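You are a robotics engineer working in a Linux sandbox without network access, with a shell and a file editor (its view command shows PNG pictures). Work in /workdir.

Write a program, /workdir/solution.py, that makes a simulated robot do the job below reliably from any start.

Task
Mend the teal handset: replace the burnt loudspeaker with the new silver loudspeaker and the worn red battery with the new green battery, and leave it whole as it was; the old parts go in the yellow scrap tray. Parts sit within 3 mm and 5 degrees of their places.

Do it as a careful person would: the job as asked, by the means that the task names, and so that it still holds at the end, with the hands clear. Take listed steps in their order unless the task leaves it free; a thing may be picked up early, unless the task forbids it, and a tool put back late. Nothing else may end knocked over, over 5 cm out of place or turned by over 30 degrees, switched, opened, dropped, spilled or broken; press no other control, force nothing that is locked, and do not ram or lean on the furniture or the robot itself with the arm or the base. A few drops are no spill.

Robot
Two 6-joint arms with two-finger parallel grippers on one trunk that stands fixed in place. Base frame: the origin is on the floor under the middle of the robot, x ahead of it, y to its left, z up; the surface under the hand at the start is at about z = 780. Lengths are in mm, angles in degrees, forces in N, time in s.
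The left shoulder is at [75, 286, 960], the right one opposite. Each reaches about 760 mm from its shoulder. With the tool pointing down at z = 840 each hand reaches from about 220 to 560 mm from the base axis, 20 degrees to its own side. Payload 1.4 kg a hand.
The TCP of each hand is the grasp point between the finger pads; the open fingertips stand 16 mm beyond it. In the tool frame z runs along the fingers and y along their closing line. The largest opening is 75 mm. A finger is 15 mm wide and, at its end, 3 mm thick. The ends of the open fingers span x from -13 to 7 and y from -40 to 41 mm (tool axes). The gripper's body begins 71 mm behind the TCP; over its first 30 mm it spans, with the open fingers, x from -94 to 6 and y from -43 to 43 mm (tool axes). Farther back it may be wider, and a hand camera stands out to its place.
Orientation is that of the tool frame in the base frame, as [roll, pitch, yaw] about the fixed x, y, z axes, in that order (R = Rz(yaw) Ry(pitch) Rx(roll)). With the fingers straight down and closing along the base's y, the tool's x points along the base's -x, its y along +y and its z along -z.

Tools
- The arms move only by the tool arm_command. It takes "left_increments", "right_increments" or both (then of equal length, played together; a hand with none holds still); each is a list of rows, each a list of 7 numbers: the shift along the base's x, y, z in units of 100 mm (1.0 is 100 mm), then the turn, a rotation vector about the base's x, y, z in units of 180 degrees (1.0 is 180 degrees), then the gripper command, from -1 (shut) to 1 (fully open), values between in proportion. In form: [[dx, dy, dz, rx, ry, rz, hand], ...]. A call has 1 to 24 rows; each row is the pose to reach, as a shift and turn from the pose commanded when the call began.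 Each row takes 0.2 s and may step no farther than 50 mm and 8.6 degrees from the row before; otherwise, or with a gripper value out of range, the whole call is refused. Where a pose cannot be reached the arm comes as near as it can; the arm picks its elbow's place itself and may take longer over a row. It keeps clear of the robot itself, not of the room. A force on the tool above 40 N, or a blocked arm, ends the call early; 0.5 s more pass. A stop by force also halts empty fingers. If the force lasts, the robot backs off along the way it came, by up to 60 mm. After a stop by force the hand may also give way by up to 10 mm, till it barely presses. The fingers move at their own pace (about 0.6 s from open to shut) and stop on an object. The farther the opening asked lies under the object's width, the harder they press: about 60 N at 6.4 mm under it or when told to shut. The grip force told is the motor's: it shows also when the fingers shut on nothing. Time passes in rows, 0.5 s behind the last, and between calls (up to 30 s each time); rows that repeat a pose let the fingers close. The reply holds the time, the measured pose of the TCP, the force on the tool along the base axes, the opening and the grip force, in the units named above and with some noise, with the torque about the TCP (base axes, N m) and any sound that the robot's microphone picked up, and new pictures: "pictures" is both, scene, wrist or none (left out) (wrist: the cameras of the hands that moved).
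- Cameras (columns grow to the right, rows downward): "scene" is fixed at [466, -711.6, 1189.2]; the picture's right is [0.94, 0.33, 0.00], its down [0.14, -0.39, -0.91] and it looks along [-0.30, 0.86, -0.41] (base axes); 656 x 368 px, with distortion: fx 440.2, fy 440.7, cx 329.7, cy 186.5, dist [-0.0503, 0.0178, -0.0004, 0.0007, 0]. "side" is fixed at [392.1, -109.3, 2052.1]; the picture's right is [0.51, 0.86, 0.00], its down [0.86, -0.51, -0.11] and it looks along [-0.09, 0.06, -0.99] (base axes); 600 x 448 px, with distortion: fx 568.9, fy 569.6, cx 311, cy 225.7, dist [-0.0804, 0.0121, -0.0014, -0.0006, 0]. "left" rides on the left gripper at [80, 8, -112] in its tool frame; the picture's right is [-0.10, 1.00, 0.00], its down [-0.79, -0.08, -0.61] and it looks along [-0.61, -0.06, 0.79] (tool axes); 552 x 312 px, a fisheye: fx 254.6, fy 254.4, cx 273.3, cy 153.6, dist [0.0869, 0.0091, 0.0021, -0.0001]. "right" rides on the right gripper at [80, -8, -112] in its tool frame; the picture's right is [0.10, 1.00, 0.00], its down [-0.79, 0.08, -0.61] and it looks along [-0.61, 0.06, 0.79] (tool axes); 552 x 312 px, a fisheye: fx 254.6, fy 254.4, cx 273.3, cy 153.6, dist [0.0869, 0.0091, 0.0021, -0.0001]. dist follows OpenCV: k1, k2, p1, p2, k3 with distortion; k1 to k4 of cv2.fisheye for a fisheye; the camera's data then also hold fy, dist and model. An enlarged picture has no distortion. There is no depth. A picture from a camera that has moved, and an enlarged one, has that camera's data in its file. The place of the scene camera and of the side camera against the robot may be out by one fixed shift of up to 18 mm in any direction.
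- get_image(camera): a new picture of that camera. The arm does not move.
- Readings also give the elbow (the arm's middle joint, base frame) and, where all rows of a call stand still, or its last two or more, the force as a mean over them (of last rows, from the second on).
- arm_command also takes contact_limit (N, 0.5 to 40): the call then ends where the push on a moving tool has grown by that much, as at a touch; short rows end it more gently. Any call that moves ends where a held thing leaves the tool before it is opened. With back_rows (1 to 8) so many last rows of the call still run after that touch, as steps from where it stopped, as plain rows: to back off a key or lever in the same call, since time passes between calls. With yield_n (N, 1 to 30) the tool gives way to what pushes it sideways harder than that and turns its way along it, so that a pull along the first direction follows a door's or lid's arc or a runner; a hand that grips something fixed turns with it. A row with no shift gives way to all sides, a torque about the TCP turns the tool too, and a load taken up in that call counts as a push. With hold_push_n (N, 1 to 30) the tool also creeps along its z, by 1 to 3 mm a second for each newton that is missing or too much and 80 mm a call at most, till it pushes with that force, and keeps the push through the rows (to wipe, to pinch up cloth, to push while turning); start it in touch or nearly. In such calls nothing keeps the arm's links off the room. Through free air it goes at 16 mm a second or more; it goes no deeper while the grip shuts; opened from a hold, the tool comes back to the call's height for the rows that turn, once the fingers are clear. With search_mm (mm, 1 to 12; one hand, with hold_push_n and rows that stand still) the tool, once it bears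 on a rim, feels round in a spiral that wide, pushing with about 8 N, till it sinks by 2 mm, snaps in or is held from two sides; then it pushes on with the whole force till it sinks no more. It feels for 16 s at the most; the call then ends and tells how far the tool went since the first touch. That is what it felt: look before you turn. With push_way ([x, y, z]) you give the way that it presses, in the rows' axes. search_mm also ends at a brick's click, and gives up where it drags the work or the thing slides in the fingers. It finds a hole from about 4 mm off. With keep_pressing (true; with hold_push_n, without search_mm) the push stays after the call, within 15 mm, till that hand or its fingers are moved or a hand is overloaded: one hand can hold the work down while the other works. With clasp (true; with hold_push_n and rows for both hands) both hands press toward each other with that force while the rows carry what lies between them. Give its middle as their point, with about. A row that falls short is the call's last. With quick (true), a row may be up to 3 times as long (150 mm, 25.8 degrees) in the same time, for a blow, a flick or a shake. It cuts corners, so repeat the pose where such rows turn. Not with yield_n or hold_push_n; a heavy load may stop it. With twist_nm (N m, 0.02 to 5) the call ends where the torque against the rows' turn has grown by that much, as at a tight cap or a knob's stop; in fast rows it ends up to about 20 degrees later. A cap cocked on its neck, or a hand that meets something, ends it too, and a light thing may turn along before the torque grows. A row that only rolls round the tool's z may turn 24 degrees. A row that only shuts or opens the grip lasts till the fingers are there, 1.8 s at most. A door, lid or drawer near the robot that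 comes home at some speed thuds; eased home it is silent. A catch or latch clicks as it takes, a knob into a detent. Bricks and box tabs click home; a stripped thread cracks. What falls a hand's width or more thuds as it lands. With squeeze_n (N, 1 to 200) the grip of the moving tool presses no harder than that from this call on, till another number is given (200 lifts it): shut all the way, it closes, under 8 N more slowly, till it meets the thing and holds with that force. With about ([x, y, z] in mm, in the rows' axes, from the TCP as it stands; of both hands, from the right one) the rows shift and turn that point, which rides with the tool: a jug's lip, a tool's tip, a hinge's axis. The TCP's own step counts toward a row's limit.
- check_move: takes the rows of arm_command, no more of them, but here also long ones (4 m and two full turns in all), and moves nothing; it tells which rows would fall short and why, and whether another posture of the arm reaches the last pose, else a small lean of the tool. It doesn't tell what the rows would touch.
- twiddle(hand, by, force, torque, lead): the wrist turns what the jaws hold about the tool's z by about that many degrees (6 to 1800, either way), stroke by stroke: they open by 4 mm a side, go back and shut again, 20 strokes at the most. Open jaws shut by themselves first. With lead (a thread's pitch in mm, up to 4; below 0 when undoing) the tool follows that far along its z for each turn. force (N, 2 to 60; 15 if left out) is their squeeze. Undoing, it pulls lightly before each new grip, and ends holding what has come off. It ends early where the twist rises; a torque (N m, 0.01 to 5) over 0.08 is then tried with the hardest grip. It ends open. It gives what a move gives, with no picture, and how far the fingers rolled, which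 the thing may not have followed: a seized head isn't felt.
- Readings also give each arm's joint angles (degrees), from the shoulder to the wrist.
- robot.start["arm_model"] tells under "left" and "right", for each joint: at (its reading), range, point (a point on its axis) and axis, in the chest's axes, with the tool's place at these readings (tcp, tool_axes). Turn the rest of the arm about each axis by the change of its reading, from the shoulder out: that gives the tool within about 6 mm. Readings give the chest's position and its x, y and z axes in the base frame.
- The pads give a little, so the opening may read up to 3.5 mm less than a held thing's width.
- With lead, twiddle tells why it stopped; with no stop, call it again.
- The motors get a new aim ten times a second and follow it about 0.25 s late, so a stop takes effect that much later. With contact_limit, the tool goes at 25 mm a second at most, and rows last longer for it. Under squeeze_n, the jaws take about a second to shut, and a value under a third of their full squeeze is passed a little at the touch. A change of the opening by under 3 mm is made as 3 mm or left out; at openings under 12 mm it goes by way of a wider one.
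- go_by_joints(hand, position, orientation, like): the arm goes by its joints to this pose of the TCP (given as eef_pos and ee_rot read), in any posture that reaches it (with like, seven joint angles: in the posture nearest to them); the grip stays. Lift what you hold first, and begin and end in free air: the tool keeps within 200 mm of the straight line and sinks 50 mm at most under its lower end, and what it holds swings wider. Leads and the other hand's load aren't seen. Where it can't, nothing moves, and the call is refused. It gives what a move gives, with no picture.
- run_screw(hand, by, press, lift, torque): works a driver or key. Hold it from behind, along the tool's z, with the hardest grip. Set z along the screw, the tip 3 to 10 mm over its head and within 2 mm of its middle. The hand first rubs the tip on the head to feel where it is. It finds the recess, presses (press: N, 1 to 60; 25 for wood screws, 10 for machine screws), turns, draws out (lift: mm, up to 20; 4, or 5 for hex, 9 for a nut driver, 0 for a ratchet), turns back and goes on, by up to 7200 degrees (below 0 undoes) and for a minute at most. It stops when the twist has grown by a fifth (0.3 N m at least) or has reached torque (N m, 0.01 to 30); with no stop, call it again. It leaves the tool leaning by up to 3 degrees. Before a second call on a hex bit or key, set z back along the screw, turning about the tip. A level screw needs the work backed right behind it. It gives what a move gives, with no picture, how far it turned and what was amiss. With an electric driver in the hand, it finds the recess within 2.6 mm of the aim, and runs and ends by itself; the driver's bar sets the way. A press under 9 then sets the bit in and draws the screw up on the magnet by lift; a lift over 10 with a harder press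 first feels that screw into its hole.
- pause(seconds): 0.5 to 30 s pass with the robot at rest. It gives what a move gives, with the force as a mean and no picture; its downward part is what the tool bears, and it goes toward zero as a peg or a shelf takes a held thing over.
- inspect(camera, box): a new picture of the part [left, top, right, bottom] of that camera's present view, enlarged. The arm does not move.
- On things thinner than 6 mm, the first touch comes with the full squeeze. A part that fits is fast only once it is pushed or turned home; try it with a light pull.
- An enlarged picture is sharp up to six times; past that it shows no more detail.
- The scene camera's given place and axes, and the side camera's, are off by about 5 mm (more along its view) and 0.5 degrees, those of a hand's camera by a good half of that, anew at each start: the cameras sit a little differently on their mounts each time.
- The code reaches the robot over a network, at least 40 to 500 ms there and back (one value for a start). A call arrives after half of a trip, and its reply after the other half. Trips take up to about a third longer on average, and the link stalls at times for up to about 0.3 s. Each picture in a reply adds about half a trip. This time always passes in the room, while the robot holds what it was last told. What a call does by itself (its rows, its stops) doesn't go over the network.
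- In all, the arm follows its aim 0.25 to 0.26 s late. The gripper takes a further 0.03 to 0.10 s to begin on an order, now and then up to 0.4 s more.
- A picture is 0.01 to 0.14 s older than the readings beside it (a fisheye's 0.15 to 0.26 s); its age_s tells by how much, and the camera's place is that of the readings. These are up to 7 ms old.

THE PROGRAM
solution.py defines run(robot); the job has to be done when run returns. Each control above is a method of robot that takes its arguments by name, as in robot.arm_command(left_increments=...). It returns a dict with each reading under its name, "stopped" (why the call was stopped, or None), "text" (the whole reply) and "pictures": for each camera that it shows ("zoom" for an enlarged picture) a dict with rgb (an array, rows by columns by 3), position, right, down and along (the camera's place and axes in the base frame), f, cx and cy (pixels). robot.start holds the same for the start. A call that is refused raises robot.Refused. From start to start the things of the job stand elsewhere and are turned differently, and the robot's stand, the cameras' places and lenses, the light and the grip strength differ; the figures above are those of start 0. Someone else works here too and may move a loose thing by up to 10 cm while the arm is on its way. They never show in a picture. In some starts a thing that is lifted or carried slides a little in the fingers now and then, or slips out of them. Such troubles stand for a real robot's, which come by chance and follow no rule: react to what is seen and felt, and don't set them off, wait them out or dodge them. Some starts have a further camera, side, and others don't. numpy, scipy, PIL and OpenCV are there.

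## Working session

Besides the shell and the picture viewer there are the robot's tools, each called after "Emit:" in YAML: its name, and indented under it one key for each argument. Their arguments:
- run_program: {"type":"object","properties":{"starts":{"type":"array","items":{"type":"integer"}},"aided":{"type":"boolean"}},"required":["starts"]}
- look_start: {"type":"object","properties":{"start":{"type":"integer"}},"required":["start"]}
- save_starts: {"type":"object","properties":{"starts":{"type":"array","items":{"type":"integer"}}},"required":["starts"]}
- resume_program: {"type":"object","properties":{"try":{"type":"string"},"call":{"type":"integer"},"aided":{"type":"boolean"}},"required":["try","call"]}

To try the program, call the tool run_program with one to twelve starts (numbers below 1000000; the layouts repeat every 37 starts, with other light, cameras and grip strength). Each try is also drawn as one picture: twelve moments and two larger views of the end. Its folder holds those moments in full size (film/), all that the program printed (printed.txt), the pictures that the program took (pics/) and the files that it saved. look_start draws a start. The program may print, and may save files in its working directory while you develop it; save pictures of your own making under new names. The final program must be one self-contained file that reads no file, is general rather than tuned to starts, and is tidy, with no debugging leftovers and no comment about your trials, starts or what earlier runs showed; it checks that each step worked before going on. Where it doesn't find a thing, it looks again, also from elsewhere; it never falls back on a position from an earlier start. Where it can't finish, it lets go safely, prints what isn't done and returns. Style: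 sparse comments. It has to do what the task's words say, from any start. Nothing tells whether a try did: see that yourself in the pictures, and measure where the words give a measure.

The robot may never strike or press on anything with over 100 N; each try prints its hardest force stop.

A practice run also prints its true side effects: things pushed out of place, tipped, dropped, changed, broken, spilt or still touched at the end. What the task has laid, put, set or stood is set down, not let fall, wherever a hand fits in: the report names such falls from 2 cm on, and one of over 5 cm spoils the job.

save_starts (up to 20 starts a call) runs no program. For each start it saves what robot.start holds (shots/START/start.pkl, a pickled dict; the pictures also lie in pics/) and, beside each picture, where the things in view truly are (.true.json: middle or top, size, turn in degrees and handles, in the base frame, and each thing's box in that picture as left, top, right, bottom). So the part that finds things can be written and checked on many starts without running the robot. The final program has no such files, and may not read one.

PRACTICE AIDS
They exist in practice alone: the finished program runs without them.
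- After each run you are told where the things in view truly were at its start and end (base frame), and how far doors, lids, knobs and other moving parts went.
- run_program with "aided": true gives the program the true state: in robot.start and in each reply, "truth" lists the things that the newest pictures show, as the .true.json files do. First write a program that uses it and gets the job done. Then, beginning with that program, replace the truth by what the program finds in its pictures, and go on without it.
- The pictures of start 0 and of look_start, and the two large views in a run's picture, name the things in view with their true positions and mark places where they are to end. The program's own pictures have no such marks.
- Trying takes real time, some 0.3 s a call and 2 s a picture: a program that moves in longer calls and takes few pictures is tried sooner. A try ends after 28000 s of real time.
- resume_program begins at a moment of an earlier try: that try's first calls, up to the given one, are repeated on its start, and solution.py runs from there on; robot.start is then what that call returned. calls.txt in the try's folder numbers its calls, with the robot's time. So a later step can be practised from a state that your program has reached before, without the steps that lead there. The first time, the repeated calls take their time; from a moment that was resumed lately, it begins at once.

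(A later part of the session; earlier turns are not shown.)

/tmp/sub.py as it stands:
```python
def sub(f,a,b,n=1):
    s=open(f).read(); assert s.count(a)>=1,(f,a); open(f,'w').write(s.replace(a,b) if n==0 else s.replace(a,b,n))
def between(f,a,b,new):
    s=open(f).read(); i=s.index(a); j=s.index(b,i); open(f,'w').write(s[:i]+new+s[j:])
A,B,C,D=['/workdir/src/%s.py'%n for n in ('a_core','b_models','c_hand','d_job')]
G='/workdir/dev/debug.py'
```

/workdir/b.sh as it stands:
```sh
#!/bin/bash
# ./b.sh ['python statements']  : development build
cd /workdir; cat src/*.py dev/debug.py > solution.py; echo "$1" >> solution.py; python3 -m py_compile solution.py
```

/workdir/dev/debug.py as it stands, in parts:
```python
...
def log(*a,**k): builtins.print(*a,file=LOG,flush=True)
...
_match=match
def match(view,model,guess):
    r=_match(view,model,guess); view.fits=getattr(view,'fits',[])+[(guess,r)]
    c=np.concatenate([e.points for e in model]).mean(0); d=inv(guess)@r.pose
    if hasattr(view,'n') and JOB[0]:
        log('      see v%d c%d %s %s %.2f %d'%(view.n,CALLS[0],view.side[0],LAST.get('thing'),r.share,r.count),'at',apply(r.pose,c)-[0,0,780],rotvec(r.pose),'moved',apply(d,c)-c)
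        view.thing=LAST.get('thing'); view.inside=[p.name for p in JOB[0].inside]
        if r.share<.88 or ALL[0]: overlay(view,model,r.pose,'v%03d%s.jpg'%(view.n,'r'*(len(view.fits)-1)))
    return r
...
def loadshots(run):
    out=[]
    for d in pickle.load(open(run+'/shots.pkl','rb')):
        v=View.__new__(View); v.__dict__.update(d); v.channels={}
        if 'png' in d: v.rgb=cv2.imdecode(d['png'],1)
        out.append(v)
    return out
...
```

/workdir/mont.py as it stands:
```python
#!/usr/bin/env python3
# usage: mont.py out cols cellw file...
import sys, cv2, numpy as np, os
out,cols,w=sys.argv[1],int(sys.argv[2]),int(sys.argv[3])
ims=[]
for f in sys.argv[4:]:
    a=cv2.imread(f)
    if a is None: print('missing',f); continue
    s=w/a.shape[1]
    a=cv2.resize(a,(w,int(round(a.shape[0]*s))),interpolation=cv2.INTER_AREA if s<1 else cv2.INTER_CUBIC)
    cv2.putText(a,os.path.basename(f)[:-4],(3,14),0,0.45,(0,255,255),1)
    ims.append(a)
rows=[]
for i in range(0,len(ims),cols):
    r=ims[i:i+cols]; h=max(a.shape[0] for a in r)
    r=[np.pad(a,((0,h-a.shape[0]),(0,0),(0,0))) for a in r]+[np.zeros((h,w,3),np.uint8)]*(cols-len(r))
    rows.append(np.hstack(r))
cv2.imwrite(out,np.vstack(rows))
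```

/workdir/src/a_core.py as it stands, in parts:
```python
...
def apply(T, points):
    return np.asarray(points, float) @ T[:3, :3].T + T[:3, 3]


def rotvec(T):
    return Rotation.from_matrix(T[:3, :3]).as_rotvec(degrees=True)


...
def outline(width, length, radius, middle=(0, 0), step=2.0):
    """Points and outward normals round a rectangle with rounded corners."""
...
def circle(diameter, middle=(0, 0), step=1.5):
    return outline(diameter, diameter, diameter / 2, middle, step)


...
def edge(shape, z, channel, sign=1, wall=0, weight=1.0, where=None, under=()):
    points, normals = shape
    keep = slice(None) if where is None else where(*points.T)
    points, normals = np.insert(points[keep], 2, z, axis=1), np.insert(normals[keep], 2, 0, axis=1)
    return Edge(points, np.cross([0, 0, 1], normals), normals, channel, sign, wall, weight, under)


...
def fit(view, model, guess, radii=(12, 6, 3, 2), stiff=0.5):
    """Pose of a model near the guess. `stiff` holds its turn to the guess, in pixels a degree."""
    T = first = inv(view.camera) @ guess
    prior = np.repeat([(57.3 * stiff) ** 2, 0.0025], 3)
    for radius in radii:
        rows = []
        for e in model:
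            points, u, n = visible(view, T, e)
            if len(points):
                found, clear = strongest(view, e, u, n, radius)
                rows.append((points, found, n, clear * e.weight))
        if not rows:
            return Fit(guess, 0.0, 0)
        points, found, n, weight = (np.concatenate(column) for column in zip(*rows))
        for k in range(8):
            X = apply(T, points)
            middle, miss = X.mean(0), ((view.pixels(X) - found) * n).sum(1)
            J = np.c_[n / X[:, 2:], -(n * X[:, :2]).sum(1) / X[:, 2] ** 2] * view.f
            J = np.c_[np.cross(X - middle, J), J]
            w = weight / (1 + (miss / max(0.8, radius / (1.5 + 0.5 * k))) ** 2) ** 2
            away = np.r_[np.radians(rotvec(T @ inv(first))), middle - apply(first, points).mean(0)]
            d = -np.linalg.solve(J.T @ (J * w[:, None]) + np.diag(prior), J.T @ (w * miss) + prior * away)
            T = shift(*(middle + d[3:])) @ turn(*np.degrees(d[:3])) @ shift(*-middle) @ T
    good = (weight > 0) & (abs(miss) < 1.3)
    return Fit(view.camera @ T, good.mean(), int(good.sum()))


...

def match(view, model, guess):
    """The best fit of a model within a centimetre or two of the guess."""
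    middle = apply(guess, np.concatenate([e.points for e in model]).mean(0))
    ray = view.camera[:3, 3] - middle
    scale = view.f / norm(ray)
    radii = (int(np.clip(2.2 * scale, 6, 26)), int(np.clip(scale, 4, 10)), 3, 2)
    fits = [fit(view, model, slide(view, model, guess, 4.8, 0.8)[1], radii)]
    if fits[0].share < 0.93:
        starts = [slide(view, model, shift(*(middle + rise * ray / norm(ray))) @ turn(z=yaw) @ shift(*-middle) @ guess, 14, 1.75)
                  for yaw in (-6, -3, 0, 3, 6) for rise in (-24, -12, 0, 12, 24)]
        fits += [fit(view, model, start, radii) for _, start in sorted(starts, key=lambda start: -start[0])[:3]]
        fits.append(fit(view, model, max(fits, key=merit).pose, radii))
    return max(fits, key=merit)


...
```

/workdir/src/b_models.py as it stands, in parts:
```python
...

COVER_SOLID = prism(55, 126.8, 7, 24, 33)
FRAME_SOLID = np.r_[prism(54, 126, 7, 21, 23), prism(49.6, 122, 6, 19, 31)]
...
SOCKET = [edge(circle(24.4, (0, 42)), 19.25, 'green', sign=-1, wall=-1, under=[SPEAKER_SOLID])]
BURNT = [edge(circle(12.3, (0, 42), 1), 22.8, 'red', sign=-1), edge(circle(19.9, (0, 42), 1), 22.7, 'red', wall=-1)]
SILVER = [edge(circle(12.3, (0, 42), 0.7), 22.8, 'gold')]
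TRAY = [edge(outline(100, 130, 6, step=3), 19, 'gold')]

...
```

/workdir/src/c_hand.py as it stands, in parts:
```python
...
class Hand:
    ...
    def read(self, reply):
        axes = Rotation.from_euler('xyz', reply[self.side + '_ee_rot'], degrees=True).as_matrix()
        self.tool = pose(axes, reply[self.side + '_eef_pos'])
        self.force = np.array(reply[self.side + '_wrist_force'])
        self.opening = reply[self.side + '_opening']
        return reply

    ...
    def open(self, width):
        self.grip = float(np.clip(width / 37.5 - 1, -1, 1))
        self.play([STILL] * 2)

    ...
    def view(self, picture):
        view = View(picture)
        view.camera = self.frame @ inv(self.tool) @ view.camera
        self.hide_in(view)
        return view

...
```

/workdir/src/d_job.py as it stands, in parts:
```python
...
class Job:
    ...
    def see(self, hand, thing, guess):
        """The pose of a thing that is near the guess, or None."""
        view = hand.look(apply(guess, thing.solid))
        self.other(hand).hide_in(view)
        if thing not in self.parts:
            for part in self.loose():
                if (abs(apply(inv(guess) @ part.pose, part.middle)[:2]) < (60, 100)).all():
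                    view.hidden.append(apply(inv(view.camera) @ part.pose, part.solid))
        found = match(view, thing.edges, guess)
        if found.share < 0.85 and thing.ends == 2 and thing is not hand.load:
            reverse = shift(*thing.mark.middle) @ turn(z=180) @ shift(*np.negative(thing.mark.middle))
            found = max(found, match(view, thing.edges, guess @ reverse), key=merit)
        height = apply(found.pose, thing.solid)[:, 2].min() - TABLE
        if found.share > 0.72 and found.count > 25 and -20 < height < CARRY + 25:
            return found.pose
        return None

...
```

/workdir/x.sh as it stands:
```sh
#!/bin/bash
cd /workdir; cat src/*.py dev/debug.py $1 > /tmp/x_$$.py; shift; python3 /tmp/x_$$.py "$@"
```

```bash
cd /workdir; sed -n '/STEP 4/,$p' runs/034_start0/log.txt | cut -c1-175 | head -175; ls runs/034_start0/*.jpg | tr '\n' ' '
```

```text
STEP 4 call 24
  * park c24 cover
  * take c24 left cover 0
  * find c24 handset 
        c25 l t28 n7 [  22.7 -222.    -0.4] -> [363.5   7.5 104.1] F [-4.5  2.8 -0.7] op 75.0
      see v10 c26 l handset 0.99 354 at [363.92  -0.48  21.19] [ 0.04  0.39 -0.72] moved [-1.98 -1.    0.36]
        c27 l t29 n2 [ -1.8  11.2 -29.6] -> [363.5  18.2  73.7] F [ 0.9 -1.1  0.2] op 66.0
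      see v11 c28 l handset 0.94 340 at [364.93  -0.21  21.05] [-0.04  0.03 -0.43] moved [ 1.    0.28 -0.13]
        c29 l t30 n3 [ -0.1   0.6 -19.6] -> [362.8  19.9  54.1] F [ 0.6 -1.4  0.5] op 66.0
      see v12 c30 l handset 0.94 276 at [364.62  -0.76  20.88] [-0.11  0.05 -0.44] moved [-0.3  -0.55 -0.18]
        c31 l t32 n4 [ -0.6  -0.7 -11.4] -> [361.3  19.2  42.3] F [-0.6  0.4  1. ] op 66.0
      see v13 c32 l handset 0.96 267 at [363.41  -1.5   20.72] [-0.08  0.15 -0.6 ] moved [-1.2  -0.75 -0.16]
        c33 l t34 n3 [0. 0. 0.] -> [361.3  19.5  41.9] F [ 1.4 -2.1  2.5] op 54.0
  * pull_off c33 left
  * hold_down c33 right 16
        c34 r t36 n10 [   9.9  310.6 -105.7] -> [268.  -12.9  80.1] F [-0.4 -3.1  0.5] op 0.0
      see v14 c35 r handset 1.00 121 at [367.46   2.63  19.58] [ 0.22 -1.13  0.14] moved [ 4.01  4.17 -1.12]
        c36 r t37 n2 [ 45.8  14.4 -38.1] -> [313.4   0.9  43.6] F [-2.2 -1.9  1.1] op 0.0
        c37 r t39 n4 [  7.    2.2 -17.3] -> [318.9   4.2  27.9] F [-0.5 -1.5  0.7] op 0.0
        c38 r t40 n3 [ 0.  0. -8.] -> [320.9   5.2  23.1] F [-2.5 -0.9  5.3] op 0.0
        c39 r t41 n3 [-2.5 -0.7 -5.5] -> [322.3   6.1  22. ] F [-0.9  0.4  5.6] op 0.0
        c40 r t42 n3 [-2.5 -0.7 -5.5] -> [324.    7.2  21.1] F [-0.9 -0.5  7.7] op 0.0
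        c41 r t44 n3 [-2.5 -0.7 -5.5] -> [323.9   6.9  20.3] F [-2.4 -0.3 11.8] op 0.0
        c42 r t45 n3 [-2.5 -0.7 -5.5] -> [324.5   7.   19.3] F [-5.1 -1.7 15.7] op 0.0
        c43 r t46 n3 [-2.5 -0.7 -5.5] -> [324.1   6.5  18.5] F [-6.3 -1.4 19.4] op 0.0
        c44 l t48 n3 [0.  0.  2.5] -> [361.5  19.3  42.3] F [ 0.1 -1.3 -1.8] op 54.0
        c45 l t49 n3 [0.  0.  2.5] -> [361.3  19.5  42.9] F [-1.6  2.  -6.4] op 54.0
        c46 l t50 n3 [0.  0.  2.5] -> [361.   19.2  43.4] F [ -4.    5.1 -10.4] op 54.0
        c47 l t51 n3 [0.  0.  2.5] -> [361.8  18.6  49.7] F [ 2.  -0.9 -0.9] op 54.0  > heard: pop
        c48 r t54 n8 [10.6  2.9 35.3] -> [318.5   4.4  26.9] F [-0.1  0.4 -1.9] op 0.0
        c49 r t54 n2 [-40.   0.  50.] -> [277.2   3.5  74.8] F [ 0.2 -0.5 -2.7] op 0.0
        c50 r t55 n1 [0.  0.  7.4] -> [276.6   4.3  83. ] F [1.  0.3 0. ] op 0.0
        c51 r t58 n10 [ -19.  -326.7  105.1] -> [ 258.7 -325.5  189.4] F [2.1 0.2 0.6] op 0.0
        c52 l t59 n1 [ 0.3 -0.4  8.8] -> [361.2  18.6  59.4] F [ 3.9 -4.2 -0.9] op 54.0
      see v15 c53 l cover 0.99 130 at [365.32   0.22  46.17] [-0.16 -0.14 -0.7 ] moved [ 0.53 -0.07 -0.1 ]
  * lay c53 left 
        c54 l t62 n12 [-103.4  202.9    0.7] -> [258.5 220.4  61.3] F [ 0.6 -0.9 -0.5] op 54.0
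        c55 l t63 n4 [ -0.1   0.4 -33. ] -> [258.2 221.9  28.5] F [ 0.4 -0.4  0.6] op 54.0
        c56 l t66 n13 [  0.   0. -24.] -> [257.3 222.1  16.4] F [ 0.8 -0.5  1.3] op 54.0  > stopped in row 8 (left hand): touch
        c57 l t67 n13 [  0.   0. -24.] -> [256.9 222.6  16.4] F [ 1.  -0.9  1.1] op 54.0  > stopped in row 3 (left hand): touch
        c58 l t68 n2 [0. 0. 0.] -> [257.3 222.8  16.6] F [ 0.2 -0.6 -0.9] op 66.0
        c59 l t69 n3 [ 0.4  0.2 69.7] -> [256.8 223.3  85.6] F [ 0.  -0.3 -1.8] op 66.0
STEP 5 call 59
  * discard c59 red battery -15
  * take c59 left red battery 0
  * find c59 handset 
        c60 l t71 n7 [ 103.5 -217.1   15.5] -> [365.1   5.7 102.6] F [-3.4  4.2 -0.8] op 75.0
        c61 l t72 n1 [-4.8  0.5 -1.5] -> [359.3   6.8 100. ] F [ 2.4 -2.2  0.2] op 75.0
      see v16 c62 l handset 0.97 395 at [362.85  -4.29  20.27] [ 0.14  0.04 -0.7 ] moved [ 0.43 -0.08  0.62]
        c63 l t74 n2 [  0.9  -9.5 -29. ] -> [359.6  -3.   71.8] F [-0.2  0.9  0.3] op 52.0
      see v17 c64 l handset 0.98 344 at [362.64  -4.33  19.79] [ 0.19  0.04 -0.68] moved [-0.21 -0.05 -0.47]
        c65 l t75 n3 [  0.1  -0.  -19.6] -> [358.9  -3.   51.6] F [-1.1  0.9 -0.3] op 52.0
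      see v18 c66 l handset 0.99 338 at [362.91  -4.48  19.85] [ 0.17  0.06 -0.63] moved [ 0.28 -0.14  0.06]
        c67 l t77 n4 [  0.8  -0.1 -10.8] -> [359.4  -4.   42.3] F [0.9 0.  0.7] op 52.0
      see v19 c68 l handset 1.00 290 at [363.02  -4.43  19.92] [ 0.1   0.07 -0.63] moved [0.11 0.05 0.07]
        c69 l t78 n2 [ 0.6  0.4 -0.3] -> [359.   -3.6  41.1] F [ 2.3 -2.   1.6] op 52.0
      see v20 c70 l handset 1.00 289 at [362.9   -4.58  20.1 ] [ 0.06  0.07 -0.62] moved [-0.12 -0.15  0.17]
        c71 l t79 n3 [0. 0. 0.] -> [360.6  -3.3  41.4] F [-1.1  1.9  1.4] op 41.1
        c72 l t80 n2 [ 0.4 -0.1 19.9] -> [361.   -4.4  59.5] F [ 0.8  0.  -1.3] op 41.1
      see v21 c73 l red_battery 0.92 106 at [361.17 -10.8   47.19] [-0.11 -0.76 -0.36] moved [-0.45 -0.   -0.18]
  * carry_over c73 left scrap tray 
        c74 l t83 n10 [ -7.1 184.9   0.9] -> [352.3 181.5  62.1] F [ 3.1 -1.1  0.3] op 41.1
      see v22 c75 l red_battery 0.90 104 at [352.22 175.08  49.17] [-2.36  0.69  0.08] moved [-0.02  0.22 -0.28]
      see v23 c76 l scrap_tray 1.00 68 at [356.2  182.23  17.35] [-0.34  0.23 -0.58] moved [ 0.97 -3.49 -1.36]
  * lay c76 left 
        c77 l t85 n1 [ 1.3 -3.8 -0.1] -> [354.3 177.5  61.8] F [-2.8  1.8 -0.2] op 41.1
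        c78 l t86 n4 [  0.   -0.  -30.6] -> [354.2 177.1  30.7] F [-0.8  1.5  0.8] op 41.1
        c79 l t89 n13 [  0.   0. -24.] -> [353.8 176.9  20.7] F [ 2.1 -0.8  2.6] op 41.1  > stopped in row 9 (left hand): touch
        c80 l t90 n13 [  0.   0. -24.] -> [353.7 176.7  20.7] F [ 1.2 -0.5  2.4] op 41.0  > stopped in row 4 (left hand): touch
        c81 l t91 n2 [0. 0. 0.] -> [353.1 177.9  20.2] F [ 1.9 -0.9  0.3] op 52.0
        c82 l t92 n3 [-0.6  1.2 65.4] -> [353.  179.   84.8] F [ 0.2  0.3 -1.7] op 52.0
  * find c82 scrap tray 
        c83 l t93 n1 [ 1.3 28.8 16.3] -> [355.8 206.  102.1] F [ 0.9 -0.5 -1.4] op 75.0
      see v24 c84 l scrap_tray 0.90 133 at [355.32 185.28  18.47] [-1.15  0.51 -0.54] moved [-0.91  3.03  1.13]
  * find c84 red battery 
        c85 l t94 n1 [ -1.9 -30.2  -0.5] -> [354.5 177.6 101.8] F [-2.9  1.4 -0.3] op 75.0
      see v25 c86 l red_battery 0.95 147 at [353.06 170.77   7.87] [-0.37  0.51 -0.75] moved [-0.71  0.3  -0.15]
STEP 6 call 86
  * park c86 inner frame
  * take c86 left inner frame 0
  * find c86 handset 
        c87 l t96 n5 [   7.2 -171.1   -0.2] -> [360.6   6.1 101.8] F [-4.4  5.1 -0.3] op 75.0
      see v26 c88 l handset 0.99 360 at [363.84  -4.65  19.25] [ 0.28  0.07 -0.5 ] moved [ 0.67  1.14 -0.44]
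        c89 l t98 n2 [  0.9  12.8 -29.5] -> [360.4  18.4  71.5] F [-1.5  0.8  0.1] op 64.0
      see v27 c90 l handset 0.94 358 at [364.24  -4.1   19.59] [ 0.21  0.04 -0.49] moved [0.4  0.55 0.34]
        c91 l t99 n3 [  0.8   0.8 -18.6] -> [361.   19.5  54.2] F [-0.3  1.7  0.6] op 64.0
      see v28 c92 l handset 0.96 315 at [363.84  -4.38  18.96] [ 0.2   0.07 -0.5 ] moved [-0.4  -0.29 -0.63]
        c93 l t101 n4 [ -0.1  -0.3 -12. ] -> [361.6  19.1  42.3] F [1.4 0.3 1. ] op 64.0
      see v29 c94 l handset 0.98 283 at [363.66  -4.84  19.06] [ 0.23  0.08 -0.56] moved [-0.18 -0.46  0.11]
        c95 l t103 n3 [0. 0. 0.] -> [361.9  18.9  42. ] F [ 1.4 -0.7  1.9] op 48.5
  * pull_off c95 left
  * hold_down c95 right 16
        c96 r t106 n10 [  11.3  311.8 -105.8] -> [270.  -15.4  84.2] F [-0.3 -1.6  1.8] op 0.0
        c97 r t106 n1 [-0.2  1.2 -0.6] -> [269.5 -13.8  82.6] F [ 0.2 -1.7  0.3] op 0.0
      see v30 c98 r handset 0.99 174 at [366.    -1.23  18.14] [ 0.42 -0.56  0.4 ] moved [ 2.31  3.63 -0.94]
        c99 r t108 n2 [ 44.1  14.3 -38.3] -> [314.2   1.1  45.3] F [-0.7 -1.4  1.2] op 0.0
        c100 r t109 n4 [  6.4   2.1 -17.7] -> [320.5   3.6  28. ] F [-0.8 -2.   0.3] op 0.0
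        c101 r t110 n3 [ 0.  0. -8.] -> [321.1   3.9  23.3] F [-1.3 -0.7  3.7] op 0.0
        c102 r t112 n3 [-2.6 -0.7 -5.4] -> [322.1   4.2  22.4] F [-3.  -0.1  6.8] op 0.0
        c103 r t113 n3 [-2.6 -0.7 -5.4] -> [324.1   5.2  21.1] F [-1.2  0.5  8.3] op 0.0
        c104 r t114 n3 [-2.6 -0.7 -5.4] -> [324.3   5.6  20.3] F [-3.5 -0.3 13.1] op 0.0
        c105 r t115 n3 [-2.6 -0.7 -5.4] -> [324.3   5.4  19.8] F [-5.5 -1.1 15.3] op 0.0
        c106 r t116 n3 [-2.6 -0.7 -5.4] -> [324.    5.2  18.9] F [-6.1 -1.6 19. ] op 0.0
        c107 l t118 n3 [0.  0.  2.5] -> [362.1  19.1  42.3] F [-0.9  1.1 -2.1] op 48.5
        c108 l t119 n3 [0.  0.  2.5] -> [361.8  19.3  42.8] F [-1.3  2.6 -6.3] op 48.5
        c109 l t120 n3 [0.  0.  2.5] -> [361.6  19.3  43.2] F [ -2.4   2.5 -10.4] op 48.5
        c110 l t121 n3 [0.  0.  2.5] -> [361.5  18.9  43.5] F [ -4.7   5.1 -13.9] op 48.5
        c111 l t123 n3 [0.  0.  2.5] -> [361.3  19.1  44.1] F [ -1.1   1.6 -16.9] op 48.5
        c112 l t124 n3 [0.  0.  2.5] -> [362.8  18.1  53.7] F [ 0.1 -1.5 -1.1] op 48.6  > heard: pop
        c113 r t126 n8 [10.8  2.9 35.2] -> [318.6   1.8  27.4] F [-0.5 -0.1 -1.5] op 0.0
        c114 r t127 n2 [-40.  -0.  50.] -> [279.3   3.2  75.5] F [ 0.5  0.4 -1.1] op 0.0
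        c115 r t128 n1 [ 0.  -0.   6.9] -> [279.4   2.4  83. ] F [-0.1 -0.9 -1.4] op 0.0
        c116 r t130 n10 [ -21.5 -325.6  105. ] -> [ 257.8 -322.7  190.7] F [-1.5 -1.4 -0.1] op 0.0
        c117 l t131 n1 [ 1.2 -1.   9.4] -> [362.   17.9  63.5] F [ 0.7  0.1 -1.6] op 48.6
      see v31 c118 l inner_frame 0.98 164 at [365.02  -9.89  48.77] [ 0.13  0.18 -0.52] moved [0.39 0.43 0.11]
  * lay c118 left 
        c119 l t134 n7 [-106.6   59.6    0.8] -> [256.2  79.2  67. ] F [ 1.9 -1.4 -0.3] op 48.6
        c120 l t135 n4 [ -0.1  -0.5 -33.3] -> [257.3  77.3  34.2] F [-0.3  0.3  1.1] op 48.6
        c121 l t137 n13 [  0.   0. -24.] -> [256.1  79.1  22.8] F [-0.4 -1.2  0.4] op 48.6  > stopped in row 8 (left hand): touch
        c122 l t139 n13 [  0.   0. -24.] -> [255.8  78.7  22.6] F [0.  2.1 1.1] op 48.6  > stopped in row 3 (left hand): touch
        c123 l t140 n2 [0. 0. 0.] -> [256.1  77.6  22.2] F [-0.5  1.8  0.3] op 63.6
        c124 l t141 n3 [ 0.3 -1.1 63.5] -> [257.9  77.1  84.9] F [-0.5  0.2 -0.9] op 63.6
STEP 7 call 124
  * discard c124 burnt loudspeaker 38
  * take c124 left burnt loudspeaker 0
  * find c124 handset 
        c125 l t142 n4 [103.4 -70.3  16.2] -> [359.1   8.  102.4] F [-3.1  4.  -0.8] op 74.6
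      see v32 c126 l handset 1.00 619 at [364.18   1.36  17.63] [ 0.4   0.18 -0.52] moved [0.84 0.89 0.18]
        c127 l t144 n3 [  2.5  41.9 -35.2] -> [362.5  49.3  67.4] F [-2.3  2.4 -0.7] op 31.9
      see v33 c128 l handset 1.00 305 at [362.75   0.06  18.37] [ 0.14  0.28 -0.59] moved [-1.43 -1.3   0.74]
        c129 l t145 n3 [ -1.3  -1.  -18.7] -> [361.5  47.2  50. ] F [-0.1  1.   0.8] op 31.9
      see v34 c130 l handset 1.00 283 at [361.86  -0.69  17.63] [ 0.13  0.25 -0.77] moved [-0.88 -0.76 -0.75]
        c131 l t147 n5 [ -0.9  -0.3 -12.4] -> [360.   47.1  36.4] F [ 0.2 -0.3  1.6] op 31.9
      see v35 c132 l handset 0.99 250 at [361.82  -0.83  17.19] [ 0.04  0.31 -0.73] moved [-0.04 -0.15 -0.44]
        c133 l t149 n3 [0. 0. 0.] -> [360.3  47.8  36.2] F [-1.4  0.7  1.6] op 18.7
        c134 l t150 n3 [-0.   0.4 26.3] -> [360.7  48.1  60.8] F [ 2.8 -2.8 -0.2] op 18.7
      see v36 c135 l burnt_loudspeaker 0.76 45 at [362.72  37.87  47.2 ] [ 0.91  0.38 -0.73] moved [-0.03  0.79  0.37]
  * carry_over c135 left scrap tray 
        c136 l t153 n10 [ -6.8 185.7   0.4] -> [352.6 234.5  62.3] F [ 3.8 -1.1 -0.9] op 18.7
      see v37 c137 l burnt_loudspeaker 0.66 39 at [354.14 224.13  48.91] [-0.35  0.46 -0.24] moved [-0.43  0.1   0.33]
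PRINT Trying again: the burnt loudspeaker is not where it was.
  * let_go c137
  * lay c137 left 
        c138 l t155 n6 [  1.3 106.3  -0.1] -> [353.6 338.3  62.9] F [ 0.8 -0.5 -0.8] op 18.7
        c139 l t157 n4 [  0.3   0.6 -33.2] -> [354.2 339.   30.9] F [ 0.8 -0.1  0.7] op 18.7
        c140 l t159 n13 [  0.   0. -24.] -> [354.6 339.5  16.5] F [ 0.1 -0.4 -0.5] op 18.7  > stopped in row 9 (left hand): touch
        c141 l t161 n13 [  0.   0. -24.] -> [354.4 339.6  16.4] F [ 1.3 -0.5  1.1] op 18.7  > stopped in row 3 (left hand): touch
        c142 l t162 n2 [0. 0. 0.] -> [354.4 339.6  16.5] F [-1.   0.8 -1. ] op 31.7
        c143 l t163 n3 [ 0.   0.  69.7] -> [355.  339.3  85.6] F [-0.1 -0.1 -2.5] op 31.7
  * discard c143 burnt loudspeaker 38
  * find c143 scrap tray 
        c144 l t164 n4 [  -1.7 -128.8   15.5] -> [354.4 208.5 101.1] F [-3.1  0.5 -0.7] op 75.0
      see v38 c145 l scrap_tray 0.83 123 at [355.66 184.6   17.68] [-1.37  0.41 -0.25] moved [ 0.35 -0.66 -0.8 ]
  * find c145 burnt loudspeaker 
        c146 l t166 n4 [  0.7 130.3   0. ] -> [353.5 340.7 100.9] F [ 3.4 -0.8 -0.1] op 75.0
      see v39 c147 l burnt_loudspeaker 0.97 73 at [355.12 326.55   3.34] [-1.13  0.92 -0.75] moved [-1.33 -2.69  0.54]
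  * take c147 left burnt loudspeaker 0
  * find c147 burnt loudspeaker 
        c148 l t167 n1 [-1.4 -3.4  0.1] -> [352.9 338.2 100.7] F [1.4 0.5 0.4] op 75.0
      see v40 c149 l burnt_loudspeaker 0.99 74 at [354.89 325.18   2.34] [-1.47  1.14 -0.74] moved [-0.19 -1.35 -1.03]
        c150 l t169 n3 [  0.9  -0.4 -54.8] -> [352.8 337.7  46.2] F [ 0.3  0.6 -0.5] op 45.1
      see v41 c151 l burnt_loudspeaker 0.79 59 at [355.65 327.32   2.54] [-1.21  1.26  2.25] moved [0.72 2.15 0.26]
        c152 l t170 n3 [  0.9   1.  -18.8] -> [353.8 338.9  28.3] F [-0.4 -0.4  1.2] op 32.1
      see v42 c153 l burnt_loudspeaker 0.76 57 at [356.09 328.31   2.08] [-1.39  1.11  5.25] moved [ 0.49  0.98 -0.43]
        c154 l t172 n4 [  0.5   0.2 -11.8] -> [353.7 339.2  17.3] F [-0.1  0.1  0.2] op 32.1
      see v43 c155 l burnt_loudspeaker 0.72 54 at [355.88 329.17   2.48] [-1.03  1.09  8.25] moved [-0.14  0.87  0.41]
PRINT Trying again: the burnt loudspeaker is not where it was.
  * let_go c155
        c156 l t173 n3 [-0.6  0.4 69.9] -> [353.2 338.2  85.9] F [-1.8  0.1 -0.7] op 32.1
  * discard c156 burnt loudspeaker 38
  * find c156 scrap tray 
        c157 l t175 n4 [   0.1 -129.1   14.9] -> [353.9 208.4  99.1] F [ 1.9 -0.8 -1.2] op 74.6
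      see v44 c158 l scrap_tray 0.84 124 at [355.39 185.16  17.54] [-1.37  0.48 -0.33] moved [-0.27  0.56 -0.13]
  * find c158 burnt loudspeaker 
        c159 l t176 n4 [  0.3 128.5   0.7] -> [353.4 336.7 100.5] F [ 1.7 -0.3  0.1] op 74.6
runs/034_start0/v002.jpg runs/034_start0/v006.jpg runs/034_start0/v007.jpg runs/034_start0/v009.jpg runs/034_start0/v036.jpg runs/034_start0/v037.jpg runs/034_start0/v038.jpg runs/034_start0/v041.jpg runs/034_start0/v042.jpg runs/034_start0/v043.jpg runs/034_start0/v044.jpg runs/034_start0/v047.jpg runs/034_start0/v048.jpg runs/034_start0/v049.jpg 
```

```bash
cd /workdir; R=runs/034_start0; python3 mont.py /tmp/m.png 3 520 $R/v036.jpg $R/v037.jpg $R/v038.jpg $R/v041.jpg $R/v043.jpg $R/v009.jpg && echo ok
```

```text
ok
```

View /tmp/m.png

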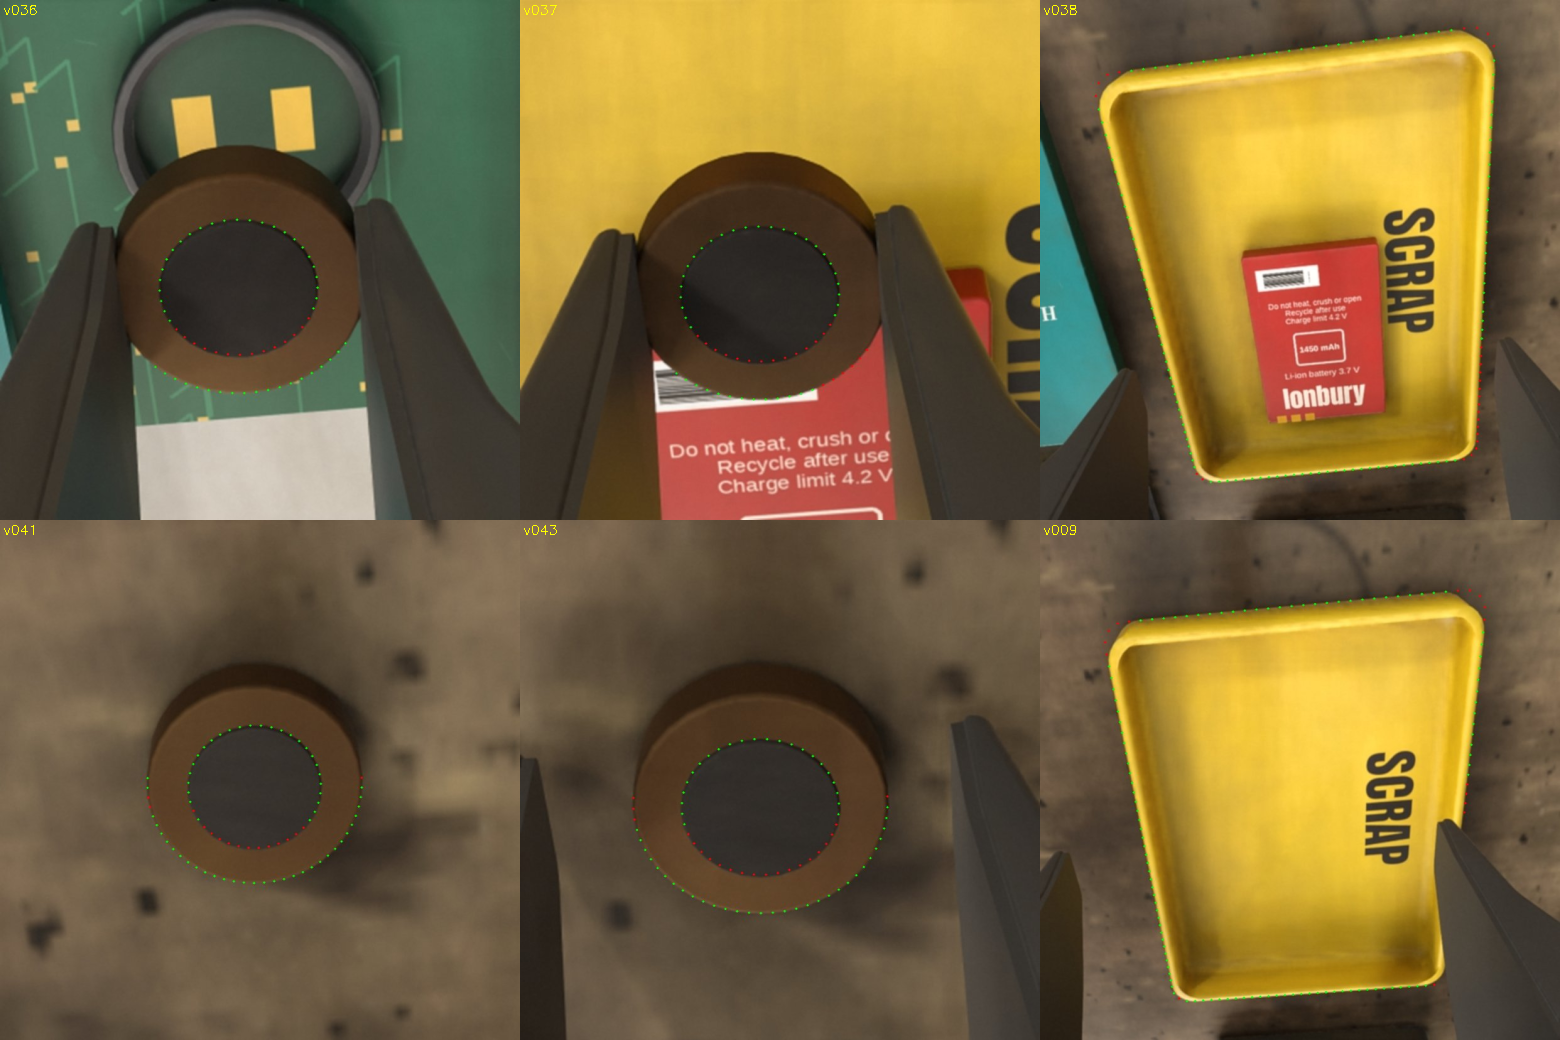

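```bash
cd /workdir; python3 - <<'E'
exec(open('/tmp/sub.py').read())
sub(A,"good = (weight > 0) & (abs(miss) < 1.3)","good = (weight > 0) & (abs(miss) < max(1.3, 0.25 * view.f / middle[2]))")
sub(A,"def match(view, model, guess):","def match(view, model, guess, yaws):")
sub(A,"for yaw in (-6, -3, 0, 3, 6) for rise","for yaw in yaws for rise")
sub(D,"""        found = match(view, thing.edges, guess)
""","""        yaws = (-6, -3, 0, 3, 6) if thing.ends else (0,)
        found = match(view, thing.edges, guess, yaws)
""")
sub(D,"guess @ reverse), key","guess @ reverse, yaws), key")
sub(G,"def match(view,model,guess):\n    r=_match(view,model,guess);","def match(view,model,guess,yaws=(-6,-3,0,3,6)):\n    r=_match(view,model,guess,yaws);")
between(B,"BURNT = [","TRAY = [","""BURNT = disc_edges('red', -1) + [edge(circle(19.9, (0, 42), 1), 22.6, 'red', wall=-1, weight=0.5)]
SILVER = disc_edges('gold', 1)
""")
sub(B,"COVER_SOLID = ",'''def disc_edges(colour, sign):
    """The raised middle of a loudspeaker."""
    return [edge(circle(12.3, (0, 42), 0.7), z, colour, sign, wall) for z, wall in ((23, -1), (22.6, 1))]


COVER_SOLID = ''')
sub(B,"TRAY = [edge(outline(100, 130, 6, step=3), 19, 'gold')]","TRAY = [edge(outline(100, 130, 10, step=3), 19, 'gold', where=lambda x, y: (abs(x) < 40) | (abs(y) < 55))]")
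E
cat > /tmp/c2.py <<'E'
for run in ('034_start0',):
  for v in loadshots('/workdir/runs/'+run):
    if getattr(v,'thing','') in ('burnt_loudspeaker','scrap_tray'):
        M=BURNT if v.thing[0]=='b' else TRAY
        r=match(v,M,v.fits[0][0],(0,)); log(v.n,v.thing,'%.2f -> %.2f'%(v.fits[0][1][1],r.share),apply(v.fits[0][1][0],(0,42,20)),apply(r.pose,(0,42,20)),rotvec(r.pose), apply(inv(v.pose)@r.pose,(0,42,20)))
E
./x.sh /tmp/c2.py; grep STEP runs/034_start0/log.txt; ./b.sh 'TRIES=3; RESUME=("034_start0",7); ALL[0]=1'
```

```text
7 scrap_tray 0.53 -> 0.54 [353.19 225.86 787.02] [351.01 223.85 777.33] [-0.73  0.55 -0.59] [ 6.21  8.11 88.99]
9 scrap_tray 0.87 -> 0.97 [355.48 227.78 798.02] [355.44 227.71 797.97] [-2.11  0.2  -0.3 ] [10.02 12.62 68.36]
23 scrap_tray 1.00 -> 1.00 [356.62 224.23 798.1 ] [356.61 223.77 798.1 ] [-0.38  0.23 -0.57] [54.13  2.8  25.93]
24 scrap_tray 0.90 -> 1.00 [355.72 227.29 798.62] [355.75 227.21 798.63] [-1.09  0.58 -0.63] [31.47 -2.25 67.53]
36 burnt_loudspeaker 0.76 -> 1.00 [362.7   37.91 824.47] [362.72  37.88 824.55] [ 1.1   0.29 -0.73] [0.4  0.07 0.14]
37 burnt_loudspeaker 0.66 -> 0.87 [354.11 224.12 826.17] [354.1  223.72 825.74] [-0.64  0.25 -0.24] [ 0.18 -0.38  0.34]
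38 scrap_tray 0.83 -> 0.91 [355.84 226.61 797.68] [355.83 226.56 797.76] [-1.29  0.36 -0.27] [28.93 -1.1  67.17]
39 burnt_loudspeaker 0.97 -> 0.84 [355.08 326.49 780.6 ] [355.13 326.95 781.85] [-0.01  0.97 -0.74] [-3.03 -0.35 82.96]
40 burnt_loudspeaker 0.99 -> 0.82 [354.84 325.11 779.61] [354.92 325.62 780.99] [-0.31  0.68 -0.75] [-1.8   0.18 83.6 ]
41 burnt_loudspeaker 0.79 -> 0.80 [355.59 327.26 779.8 ] [355.62 327.65 780.66] [-0.27  1.46 -0.76] [ 1.61  1.65 29.19]
42 burnt_loudspeaker 0.76 -> 0.90 [356.04 328.24 779.34] [356.08 328.78 780.37] [-0.54  1.29  2.24] [ 0.75  0.96 11.6 ]
43 burnt_loudspeaker 0.72 -> 0.90 [355.83 329.12 779.74] [355.87 329.74 780.83] [0.06 1.05 5.24] [0.77 0.82 0.14]
44 scrap_tray 0.84 -> 0.95 [355.64 227.17 797.54] [355.61 227.12 797.59] [-1.32  0.42 -0.33] [29.67 -0.41 65.27]
45 burnt_loudspeaker 1.00 -> 0.84 [355.05 327.07 779.63] [355.04 327.35 780.51] [-0.7   1.73  5.24] [ 0.73  0.35 83.86]
46 burnt_loudspeaker 0.99 -> 0.85 [355.1  326.69 780.17] [355.11 327.14 781.44] [-0.16  0.94  5.24] [ 0.52  0.4  82.94]
47 burnt_loudspeaker 0.75 -> 0.84 [355.24 327.76 780.66] [355.25 327.96 781.19] [-0.27  1.36  5.24] [ 0.67  0.22 30.13]
48 burnt_loudspeaker 0.76 -> 0.84 [355.85 327.3  779.83] [355.9  327.93 781.01] [-0.19  1.16  2.24] [-0.51  0.64 11.49]
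49 burnt_loudspeaker 0.71 -> 0.91 [356.34 327.59 779.48] [356.41 328.14 780.43] [-0.28  1.35 -3.76] [ 0.2   0.78 -0.4 ]
STEP 0 call 0
STEP 1 call 8
STEP 2 call 11
STEP 3 call 19
STEP 4 call 24
STEP 5 call 59
STEP 6 call 86
STEP 7 call 124
```

Emit:
resume_program:
  try: "034_start0"
  call: 124
  aided: true

```text
start 0: the program ran to its end; ended at 241 s after 191 calls; force stops 0; side effects: none; picture: runs/035_start0/film.png
truly, at the start (base frame, mm): silver loudspeaker middle [360.0, -188.0, 797.0], turned -60.0 degrees; green battery middle [389.0, -238.0, 797.0], turned -60.0 degrees; teal handset middle [360.0, 0.0, 797.0], turned -90.0 degrees; inner frame middle [360.0, 0.0, 805.0], turned -90.0 degrees; teal cover middle [360.0, 0.0, 809.0], turned -90.0 degrees; yellow scrap tray top [355.0, 190.0, 784.0], turned -90.0 degrees; steel phone holder middle [360.0, 0.0, 789.0], turned -90.0 degrees; spares block middle [373.0, -222.0, 787.0], turned -60.0 degrees; yellow scrap tray middle [355.0, 190.0, 790.0], turned -90.0 degrees; speaker board middle [475.0, 0.0, 781.0], turned -90.0 degrees; soldering iron middle [515.0, 126.0, 811.0], turned 0.0 degrees; iron rest middle [515.0, 135.0, 800.0], turned -90.0 degrees; brass wool middle [625.0, 100.0, 794.0]; brass wool pot middle [625.0, 100.0, 795.0], turned -90.0 degrees; yellow cloth middle [661.0, -234.0, 783.0], its own corners [[580.0, -162.0, 787.0], [590.0, -309.0, 783.0], [737.0, -304.0, 784.0], [724.0, -161.0, 783.0]], 100% lying open; spare battery middle [672.0, -75.0, 782.0], turned 94.0 degrees
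truly, at the end (base frame, mm): silver loudspeaker middle [360.0, -188.0, 797.0], turned -60.0 degrees; green battery middle [389.0, -238.0, 797.0], turned -60.0 degrees; teal handset middle [360.0, 0.0, 797.0], turned -90.0 degrees; inner frame middle [254.0, 59.0, 786.0], turned -90.0 degrees; teal cover middle [257.0, 204.0, 784.0], turned -90.0 degrees; burnt loudspeaker middle [354.0, 231.0, 787.0], turned -90.0 degrees; worn red battery middle [354.0, 173.0, 787.0], turned -90.0 degrees; yellow scrap tray top [355.0, 190.0, 784.0], turned -90.0 degrees; spares block middle [373.0, -222.0, 787.0], turned -60.0 degrees; yellow scrap tray middle [355.0, 190.0, 790.0], turned -90.0 degrees; iron cord middle [502.0, 398.0, 786.0]; soldering iron middle [515.0, 126.0, 811.0], turned 0.0 degrees; iron rest middle [515.0, 135.0, 800.0], turned -90.0 degrees; steel phone holder middle [360.0, 0.0, 789.0], turned -90.0 degrees; station heat knob middle [599.0, 414.0, 807.0], turned to -120.0 degrees (shut -120.0, open 120.0); SIM adapter middle [582.0, 423.0, 781.0], turned 4.0 degrees
truly, parts that move: station heat knob turns from -120 (shut) to 120 (open) degrees: -120 at the start, -120 to -120 on the way, -120 at the end; station power switch turns from -10 (shut) to 10 (open) degrees: -10 at the start, -10 to -10 on the way, -10 at the end
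Trying again: the burnt loudspeaker was not found.
Trying again: the burnt loudspeaker was not found.
Trying again: the burnt loudspeaker was not found.
Stopped, as it failed 3 times. Not done: scrap the burnt loudspeaker; fit the silver loudspeaker; fit the inner frame; fit the green battery; fit the cover.
```

```bash
cd /workdir; grep -v "^        c" runs/035_start0/log.txt | cut -c1-175 | head -40; R=runs/035_start0; ls $R/*.jpg | tr '\n' ' '; python3 mont.py /tmp/m.png 3 450 $R/v004.jpg $R/v005.jpg $R/v008.jpg $R/v010.jpg $R/v011.jpg $R/v013.jpg && echo ok
```

```text
STEP 7 call 124
  * discard c124 burnt loudspeaker 38
  * take c124 left burnt loudspeaker 0
  * find c124 handset 
      see v0 c126 l handset 1.00 631 at [363.9    4.23  18.5 ] [ 0.34  0.18 -0.52] moved [0.53 1.35 0.71]
      see v1 c128 l handset 1.00 328 at [361.77   1.86  18.03] [ 0.14  0.3  -0.73] moved [-2.1  -2.4  -0.46]
      see v2 c130 l handset 1.00 303 at [361.83   1.77  17.72] [ 0.12  0.3  -0.7 ] moved [ 0.06 -0.09 -0.32]
      see v3 c132 l handset 1.00 272 at [362.14   1.67  17.49] [ 0.06  0.32 -0.7 ] moved [ 0.32 -0.1  -0.22]
      see v4 c135 l burnt_loudspeaker 1.00 75 at [362.23  36.99  46.65] [ 1.12  0.07 -0.7 ] moved [-0.67 -0.3   0.23]
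  * carry_over c135 left scrap tray 
      see v5 c137 l burnt_loudspeaker 0.83 62 at [353.41 223.84  48.77] [-0.9   0.23 -0.2 ] moved [-0.43 -0.18  0.16]
      see v6 c138 l scrap_tray 1.00 72 at [355.42 187.06  17.4 ] [-0.59  1.04 -0.54] moved [ 0.1   1.8  -1.03]
  * lay c138 left 
  * find c143 scrap tray 
      see v7 c145 l scrap_tray 0.94 120 at [355.65 185.91  17.97] [-1.18 -0.14 -0.26] moved [ 0.22 -1.15  0.56]
  * find c145 burnt loudspeaker 
      see v8 c147 l burnt_loudspeaker 0.62 56 at [354.54 223.92   8.1 ] [ 0.24  0.9  -0.49] moved [-0.15 -0.07  0.4 ]
      see v10 c149 l burnt_loudspeaker 0.62 56 at [354.52 223.71   8.5 ] [ 0.41  0.47 -0.49] moved [ 0.29 -0.11  0.48]
      see v11 c150 l burnt_loudspeaker 0.24 21 at [344.29 190.37  18.02] [-0.52  0.28 -0.49] moved [-1.63  2.36 10.  ]
      see v12 c151 l burnt_loudspeaker 0.62 56 at [354.52 223.69   8.36] [ 0.33  0.48 -0.49] moved [ -4.24 -12.29   0.35]
      see v13 c155 l burnt_loudspeaker 0.27 25 at [348.52 155.89  25.5 ] [-0.77 -0.22 -0.49] moved [-1.71  3.21 17.49]
      see v15 c157 l burnt_loudspeaker 0.27 25 at [353.15 159.42   4.63] [ 0.31 -0.03 -0.49] moved [-2.03 -1.6  -3.38]
      see v16 c158 l burnt_loudspeaker 0.27 24 at [358.14 141.8   -4.45] [-0.29 -0.05 -0.49] moved [  3.81  -4.17 -12.46]
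      see v17 c159 l burnt_loudspeaker 0.22 20 at [344.24 187.38   5.54] [ 0.2  -0.16 -0.49] moved [-3.42 -3.65 -2.48]
      see v18 c161 l burnt_loudspeaker 0.00 0 at [353.47 332.63   8.01] [ 0.    0.   -0.49] moved [-0.8  4.8  0. ]
      see v20 c163 l burnt_loudspeaker 0.00 0 at [293.09 335.73   8.01] [ 0.   -0.   -0.49] moved [-2.4  0.8 -0. ]
      see v21 c164 l burnt_loudspeaker 0.63 56 at [352.53 220.29   9.09] [-0.13  0.87 -0.49] moved [ 0.8  -0.03  1.08]
      see v22 c165 l burnt_loudspeaker 0.11 10 at [246.4  328.3   26.39] [ 0.   -0.1  -0.49] moved [-1.99 -0.38 18.38]
      see v23 c167 l burnt_loudspeaker 0.24 22 at [253.84 238.71  13.61] [ 0.42  0.17 -0.49] moved [ 3.48 14.92  5.59]
      see v25 c169 l burnt_loudspeaker 0.63 56 at [354.3  224.5    7.58] [ 0.45  1.22 -0.49] moved [ 1.58 -0.98 -0.44]
      see v26 c170 l burnt_loudspeaker 0.25 22 at [361.39 174.57 -15.02] [ 0.43  0.37 -0.49] moved [ 15.46 -14.96 -23.03]
      see v27 c171 l burnt_loudspeaker 0.10 9 at [216.49 256.46  47.91] [-0.    0.4  -0.49] moved [ 9.7  22.96 39.9 ]
      see v28 c173 l burnt_loudspeaker 0.00 0 at [454.22 223.06   8.01] [-0.    0.   -0.49] moved [-4.  -0.8  0. ]
      see v30 c175 l burnt_loudspeaker 0.62 56 at [354.45 223.89   9.66] [ 0.03  0.07 -0.49] moved [1.22 0.08 1.65]
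      see v31 c176 l burnt_loudspeaker 0.26 23 at [346.43 193.36  15.91] [ 0.14 -0.37 -0.49] moved [1.48 5.38 7.89]
      see v32 c177 l burnt_loudspeaker 0.30 25 at [358.54 181.01  21.39] [ 0.36  1.38 -0.47] moved [20.23  9.86 13.38]
      see v33 c179 l burnt_loudspeaker 0.00 0 at [278.32 300.59   8.01] [ 0.   -0.   -0.49] moved [-2.4  3.2  0. ]
      see v35 c181 l burnt_loudspeaker 0.00 0 at [437.2  248.96   8.01] [ 0.   -0.   -0.49] moved [4.  0.8 0. ]
      see v36 c183 l burnt_loudspeaker 0.20 18 at [281.15 153.88  31.68] [-0.16  0.24 -0.49] moved [ 0.43  3.6  23.67]
      see v38 c185 l burnt_loudspeaker 0.22 20 at [342.99 190.29  19.63] [ 0.16  0.45 -0.5 ] moved [-5.18 -1.71 11.61]
runs/035_start0/v000.jpg runs/035_start0/v001.jpg runs/035_start0/v002.jpg runs/035_start0/v003.jpg runs/035_start0/v004.jpg runs/035_start0/v005.jpg runs/035_start0/v006.jpg runs/035_start0/v007.jpg runs/035_start0/v008.jpg runs/035_start0/v010.jpg runs/035_start0/v011.jpg runs/035_start0/v012.jpg runs/035_start0/v013.jpg runs/035_start0/v015.jpg runs/035_start0/v016.jpg runs/035_start0/v017.jpg runs/035_start0/v018.jpg runs/035_start0/v020.jpg runs/035_start0/v021.jpg runs/035_start0/v022.jpg runs/035_start0/v023.jpg runs/035_start0/v025.jpg runs/035_start0/v026.jpg runs/035_start0/v027.jpg runs/035_start0/v028.jpg runs/035_start0/v030.jpg runs/035_start0/v031.jpg runs/035_start0/v032.jpg runs/035_start0/v033.jpg runs/035_start0/v035.jpg runs/035_start0/v036.jpg runs/035_start0/v038.jpg runs/035_start0/v039.jpg runs/035_start0/v040.jpg runs/035_start0/v041.jpg runs/035_start0/v043.jpg runs/035_start0/v044.jpg runs/035_start0/v045.jpg runs/035_start0/v046.jpg runs/035_start0/v048.jpg runs/035_start0/v049.jpg runs/035_start0/v050.jpg runs/035_start0/v051.jpg runs/035_start0/v052.jpg runs/035_start0/v054.jpg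 runs/035_start0/v055.jpg runs/035_start0/v056.jpg runs/035_start0/v057.jpg runs/035_start0/v059.jpg runs/035_start0/v060.jpg runs/035_start0/v061.jpg runs/035_start0/v062.jpg runs/035_start0/v064.jpg runs/035_start0/v065.jpg runs/035_start0/v066.jpg runs/035_start0/v067.jpg runs/035_start0/v069.jpg runs/035_start0/v070.jpg runs/035_start0/v071.jpg runs/035_start0/v072.jpg runs/035_start0/v074.jpg runs/035_start0/v075.jpg runs/035_start0/v076.jpg runs/035_start0/v077.jpg runs/035_start0/v079.jpg runs/035_start0/v080.jpg runs/035_start0/v081.jpg runs/035_start0/v082.jpg runs/035_start0/v084.jpg runs/035_start0/v085.jpg runs/035_start0/v086.jpg runs/035_start0/v088.jpg runs/035_start0/v089.jpg runs/035_start0/v090.jpg runs/035_start0/v091.jpg runs/035_start0/v093.jpg runs/035_start0/v094.jpg runs/035_start0/v096.jpg runs/035_start0/v097.jpg runs/035_start0/v098.jpg runs/035_start0/v099.jpg runs/035_start0/v100.jpg runs/035_start0/v102.jpg runs/035_start0/v103.jpg runs/035_start0/v104.jpg runs/035_start0/v105.jpg runs/035_start0/v107.jpg runs/035_start0/v108.jpg runs/035_start0/v109.jpg runs/035_start0/v110.jpg runs/035_start0/v112.jpg runs/035_start0/v113.jpg runs/035_start0/v114.jpg runs/035_start0/v115.jpg runs/035_start0/v117.jpg runs/035_start0/v118.jpg runs/035_start0/v119.jpg runs/035_start0/v120.jpg runs/035_start0/v122.jpg runs/035_start0/v123.jpg runs/035_start0/v124.jpg runs/035_start0/v126.jpg runs/035_start0/v127.jpg runs/035_start0/v128.jpg runs/035_start0/v130.jpg runs/035_start0/v131.jpg runs/035_start0/v132.jpg runs/035_start0/v133.jpg runs/035_start0/v135.jpg runs/035_start0/v136.jpg runs/035_start0/v138.jpg runs/035_start0/v139.jpg runs/035_start0/v140.jpg ok
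```

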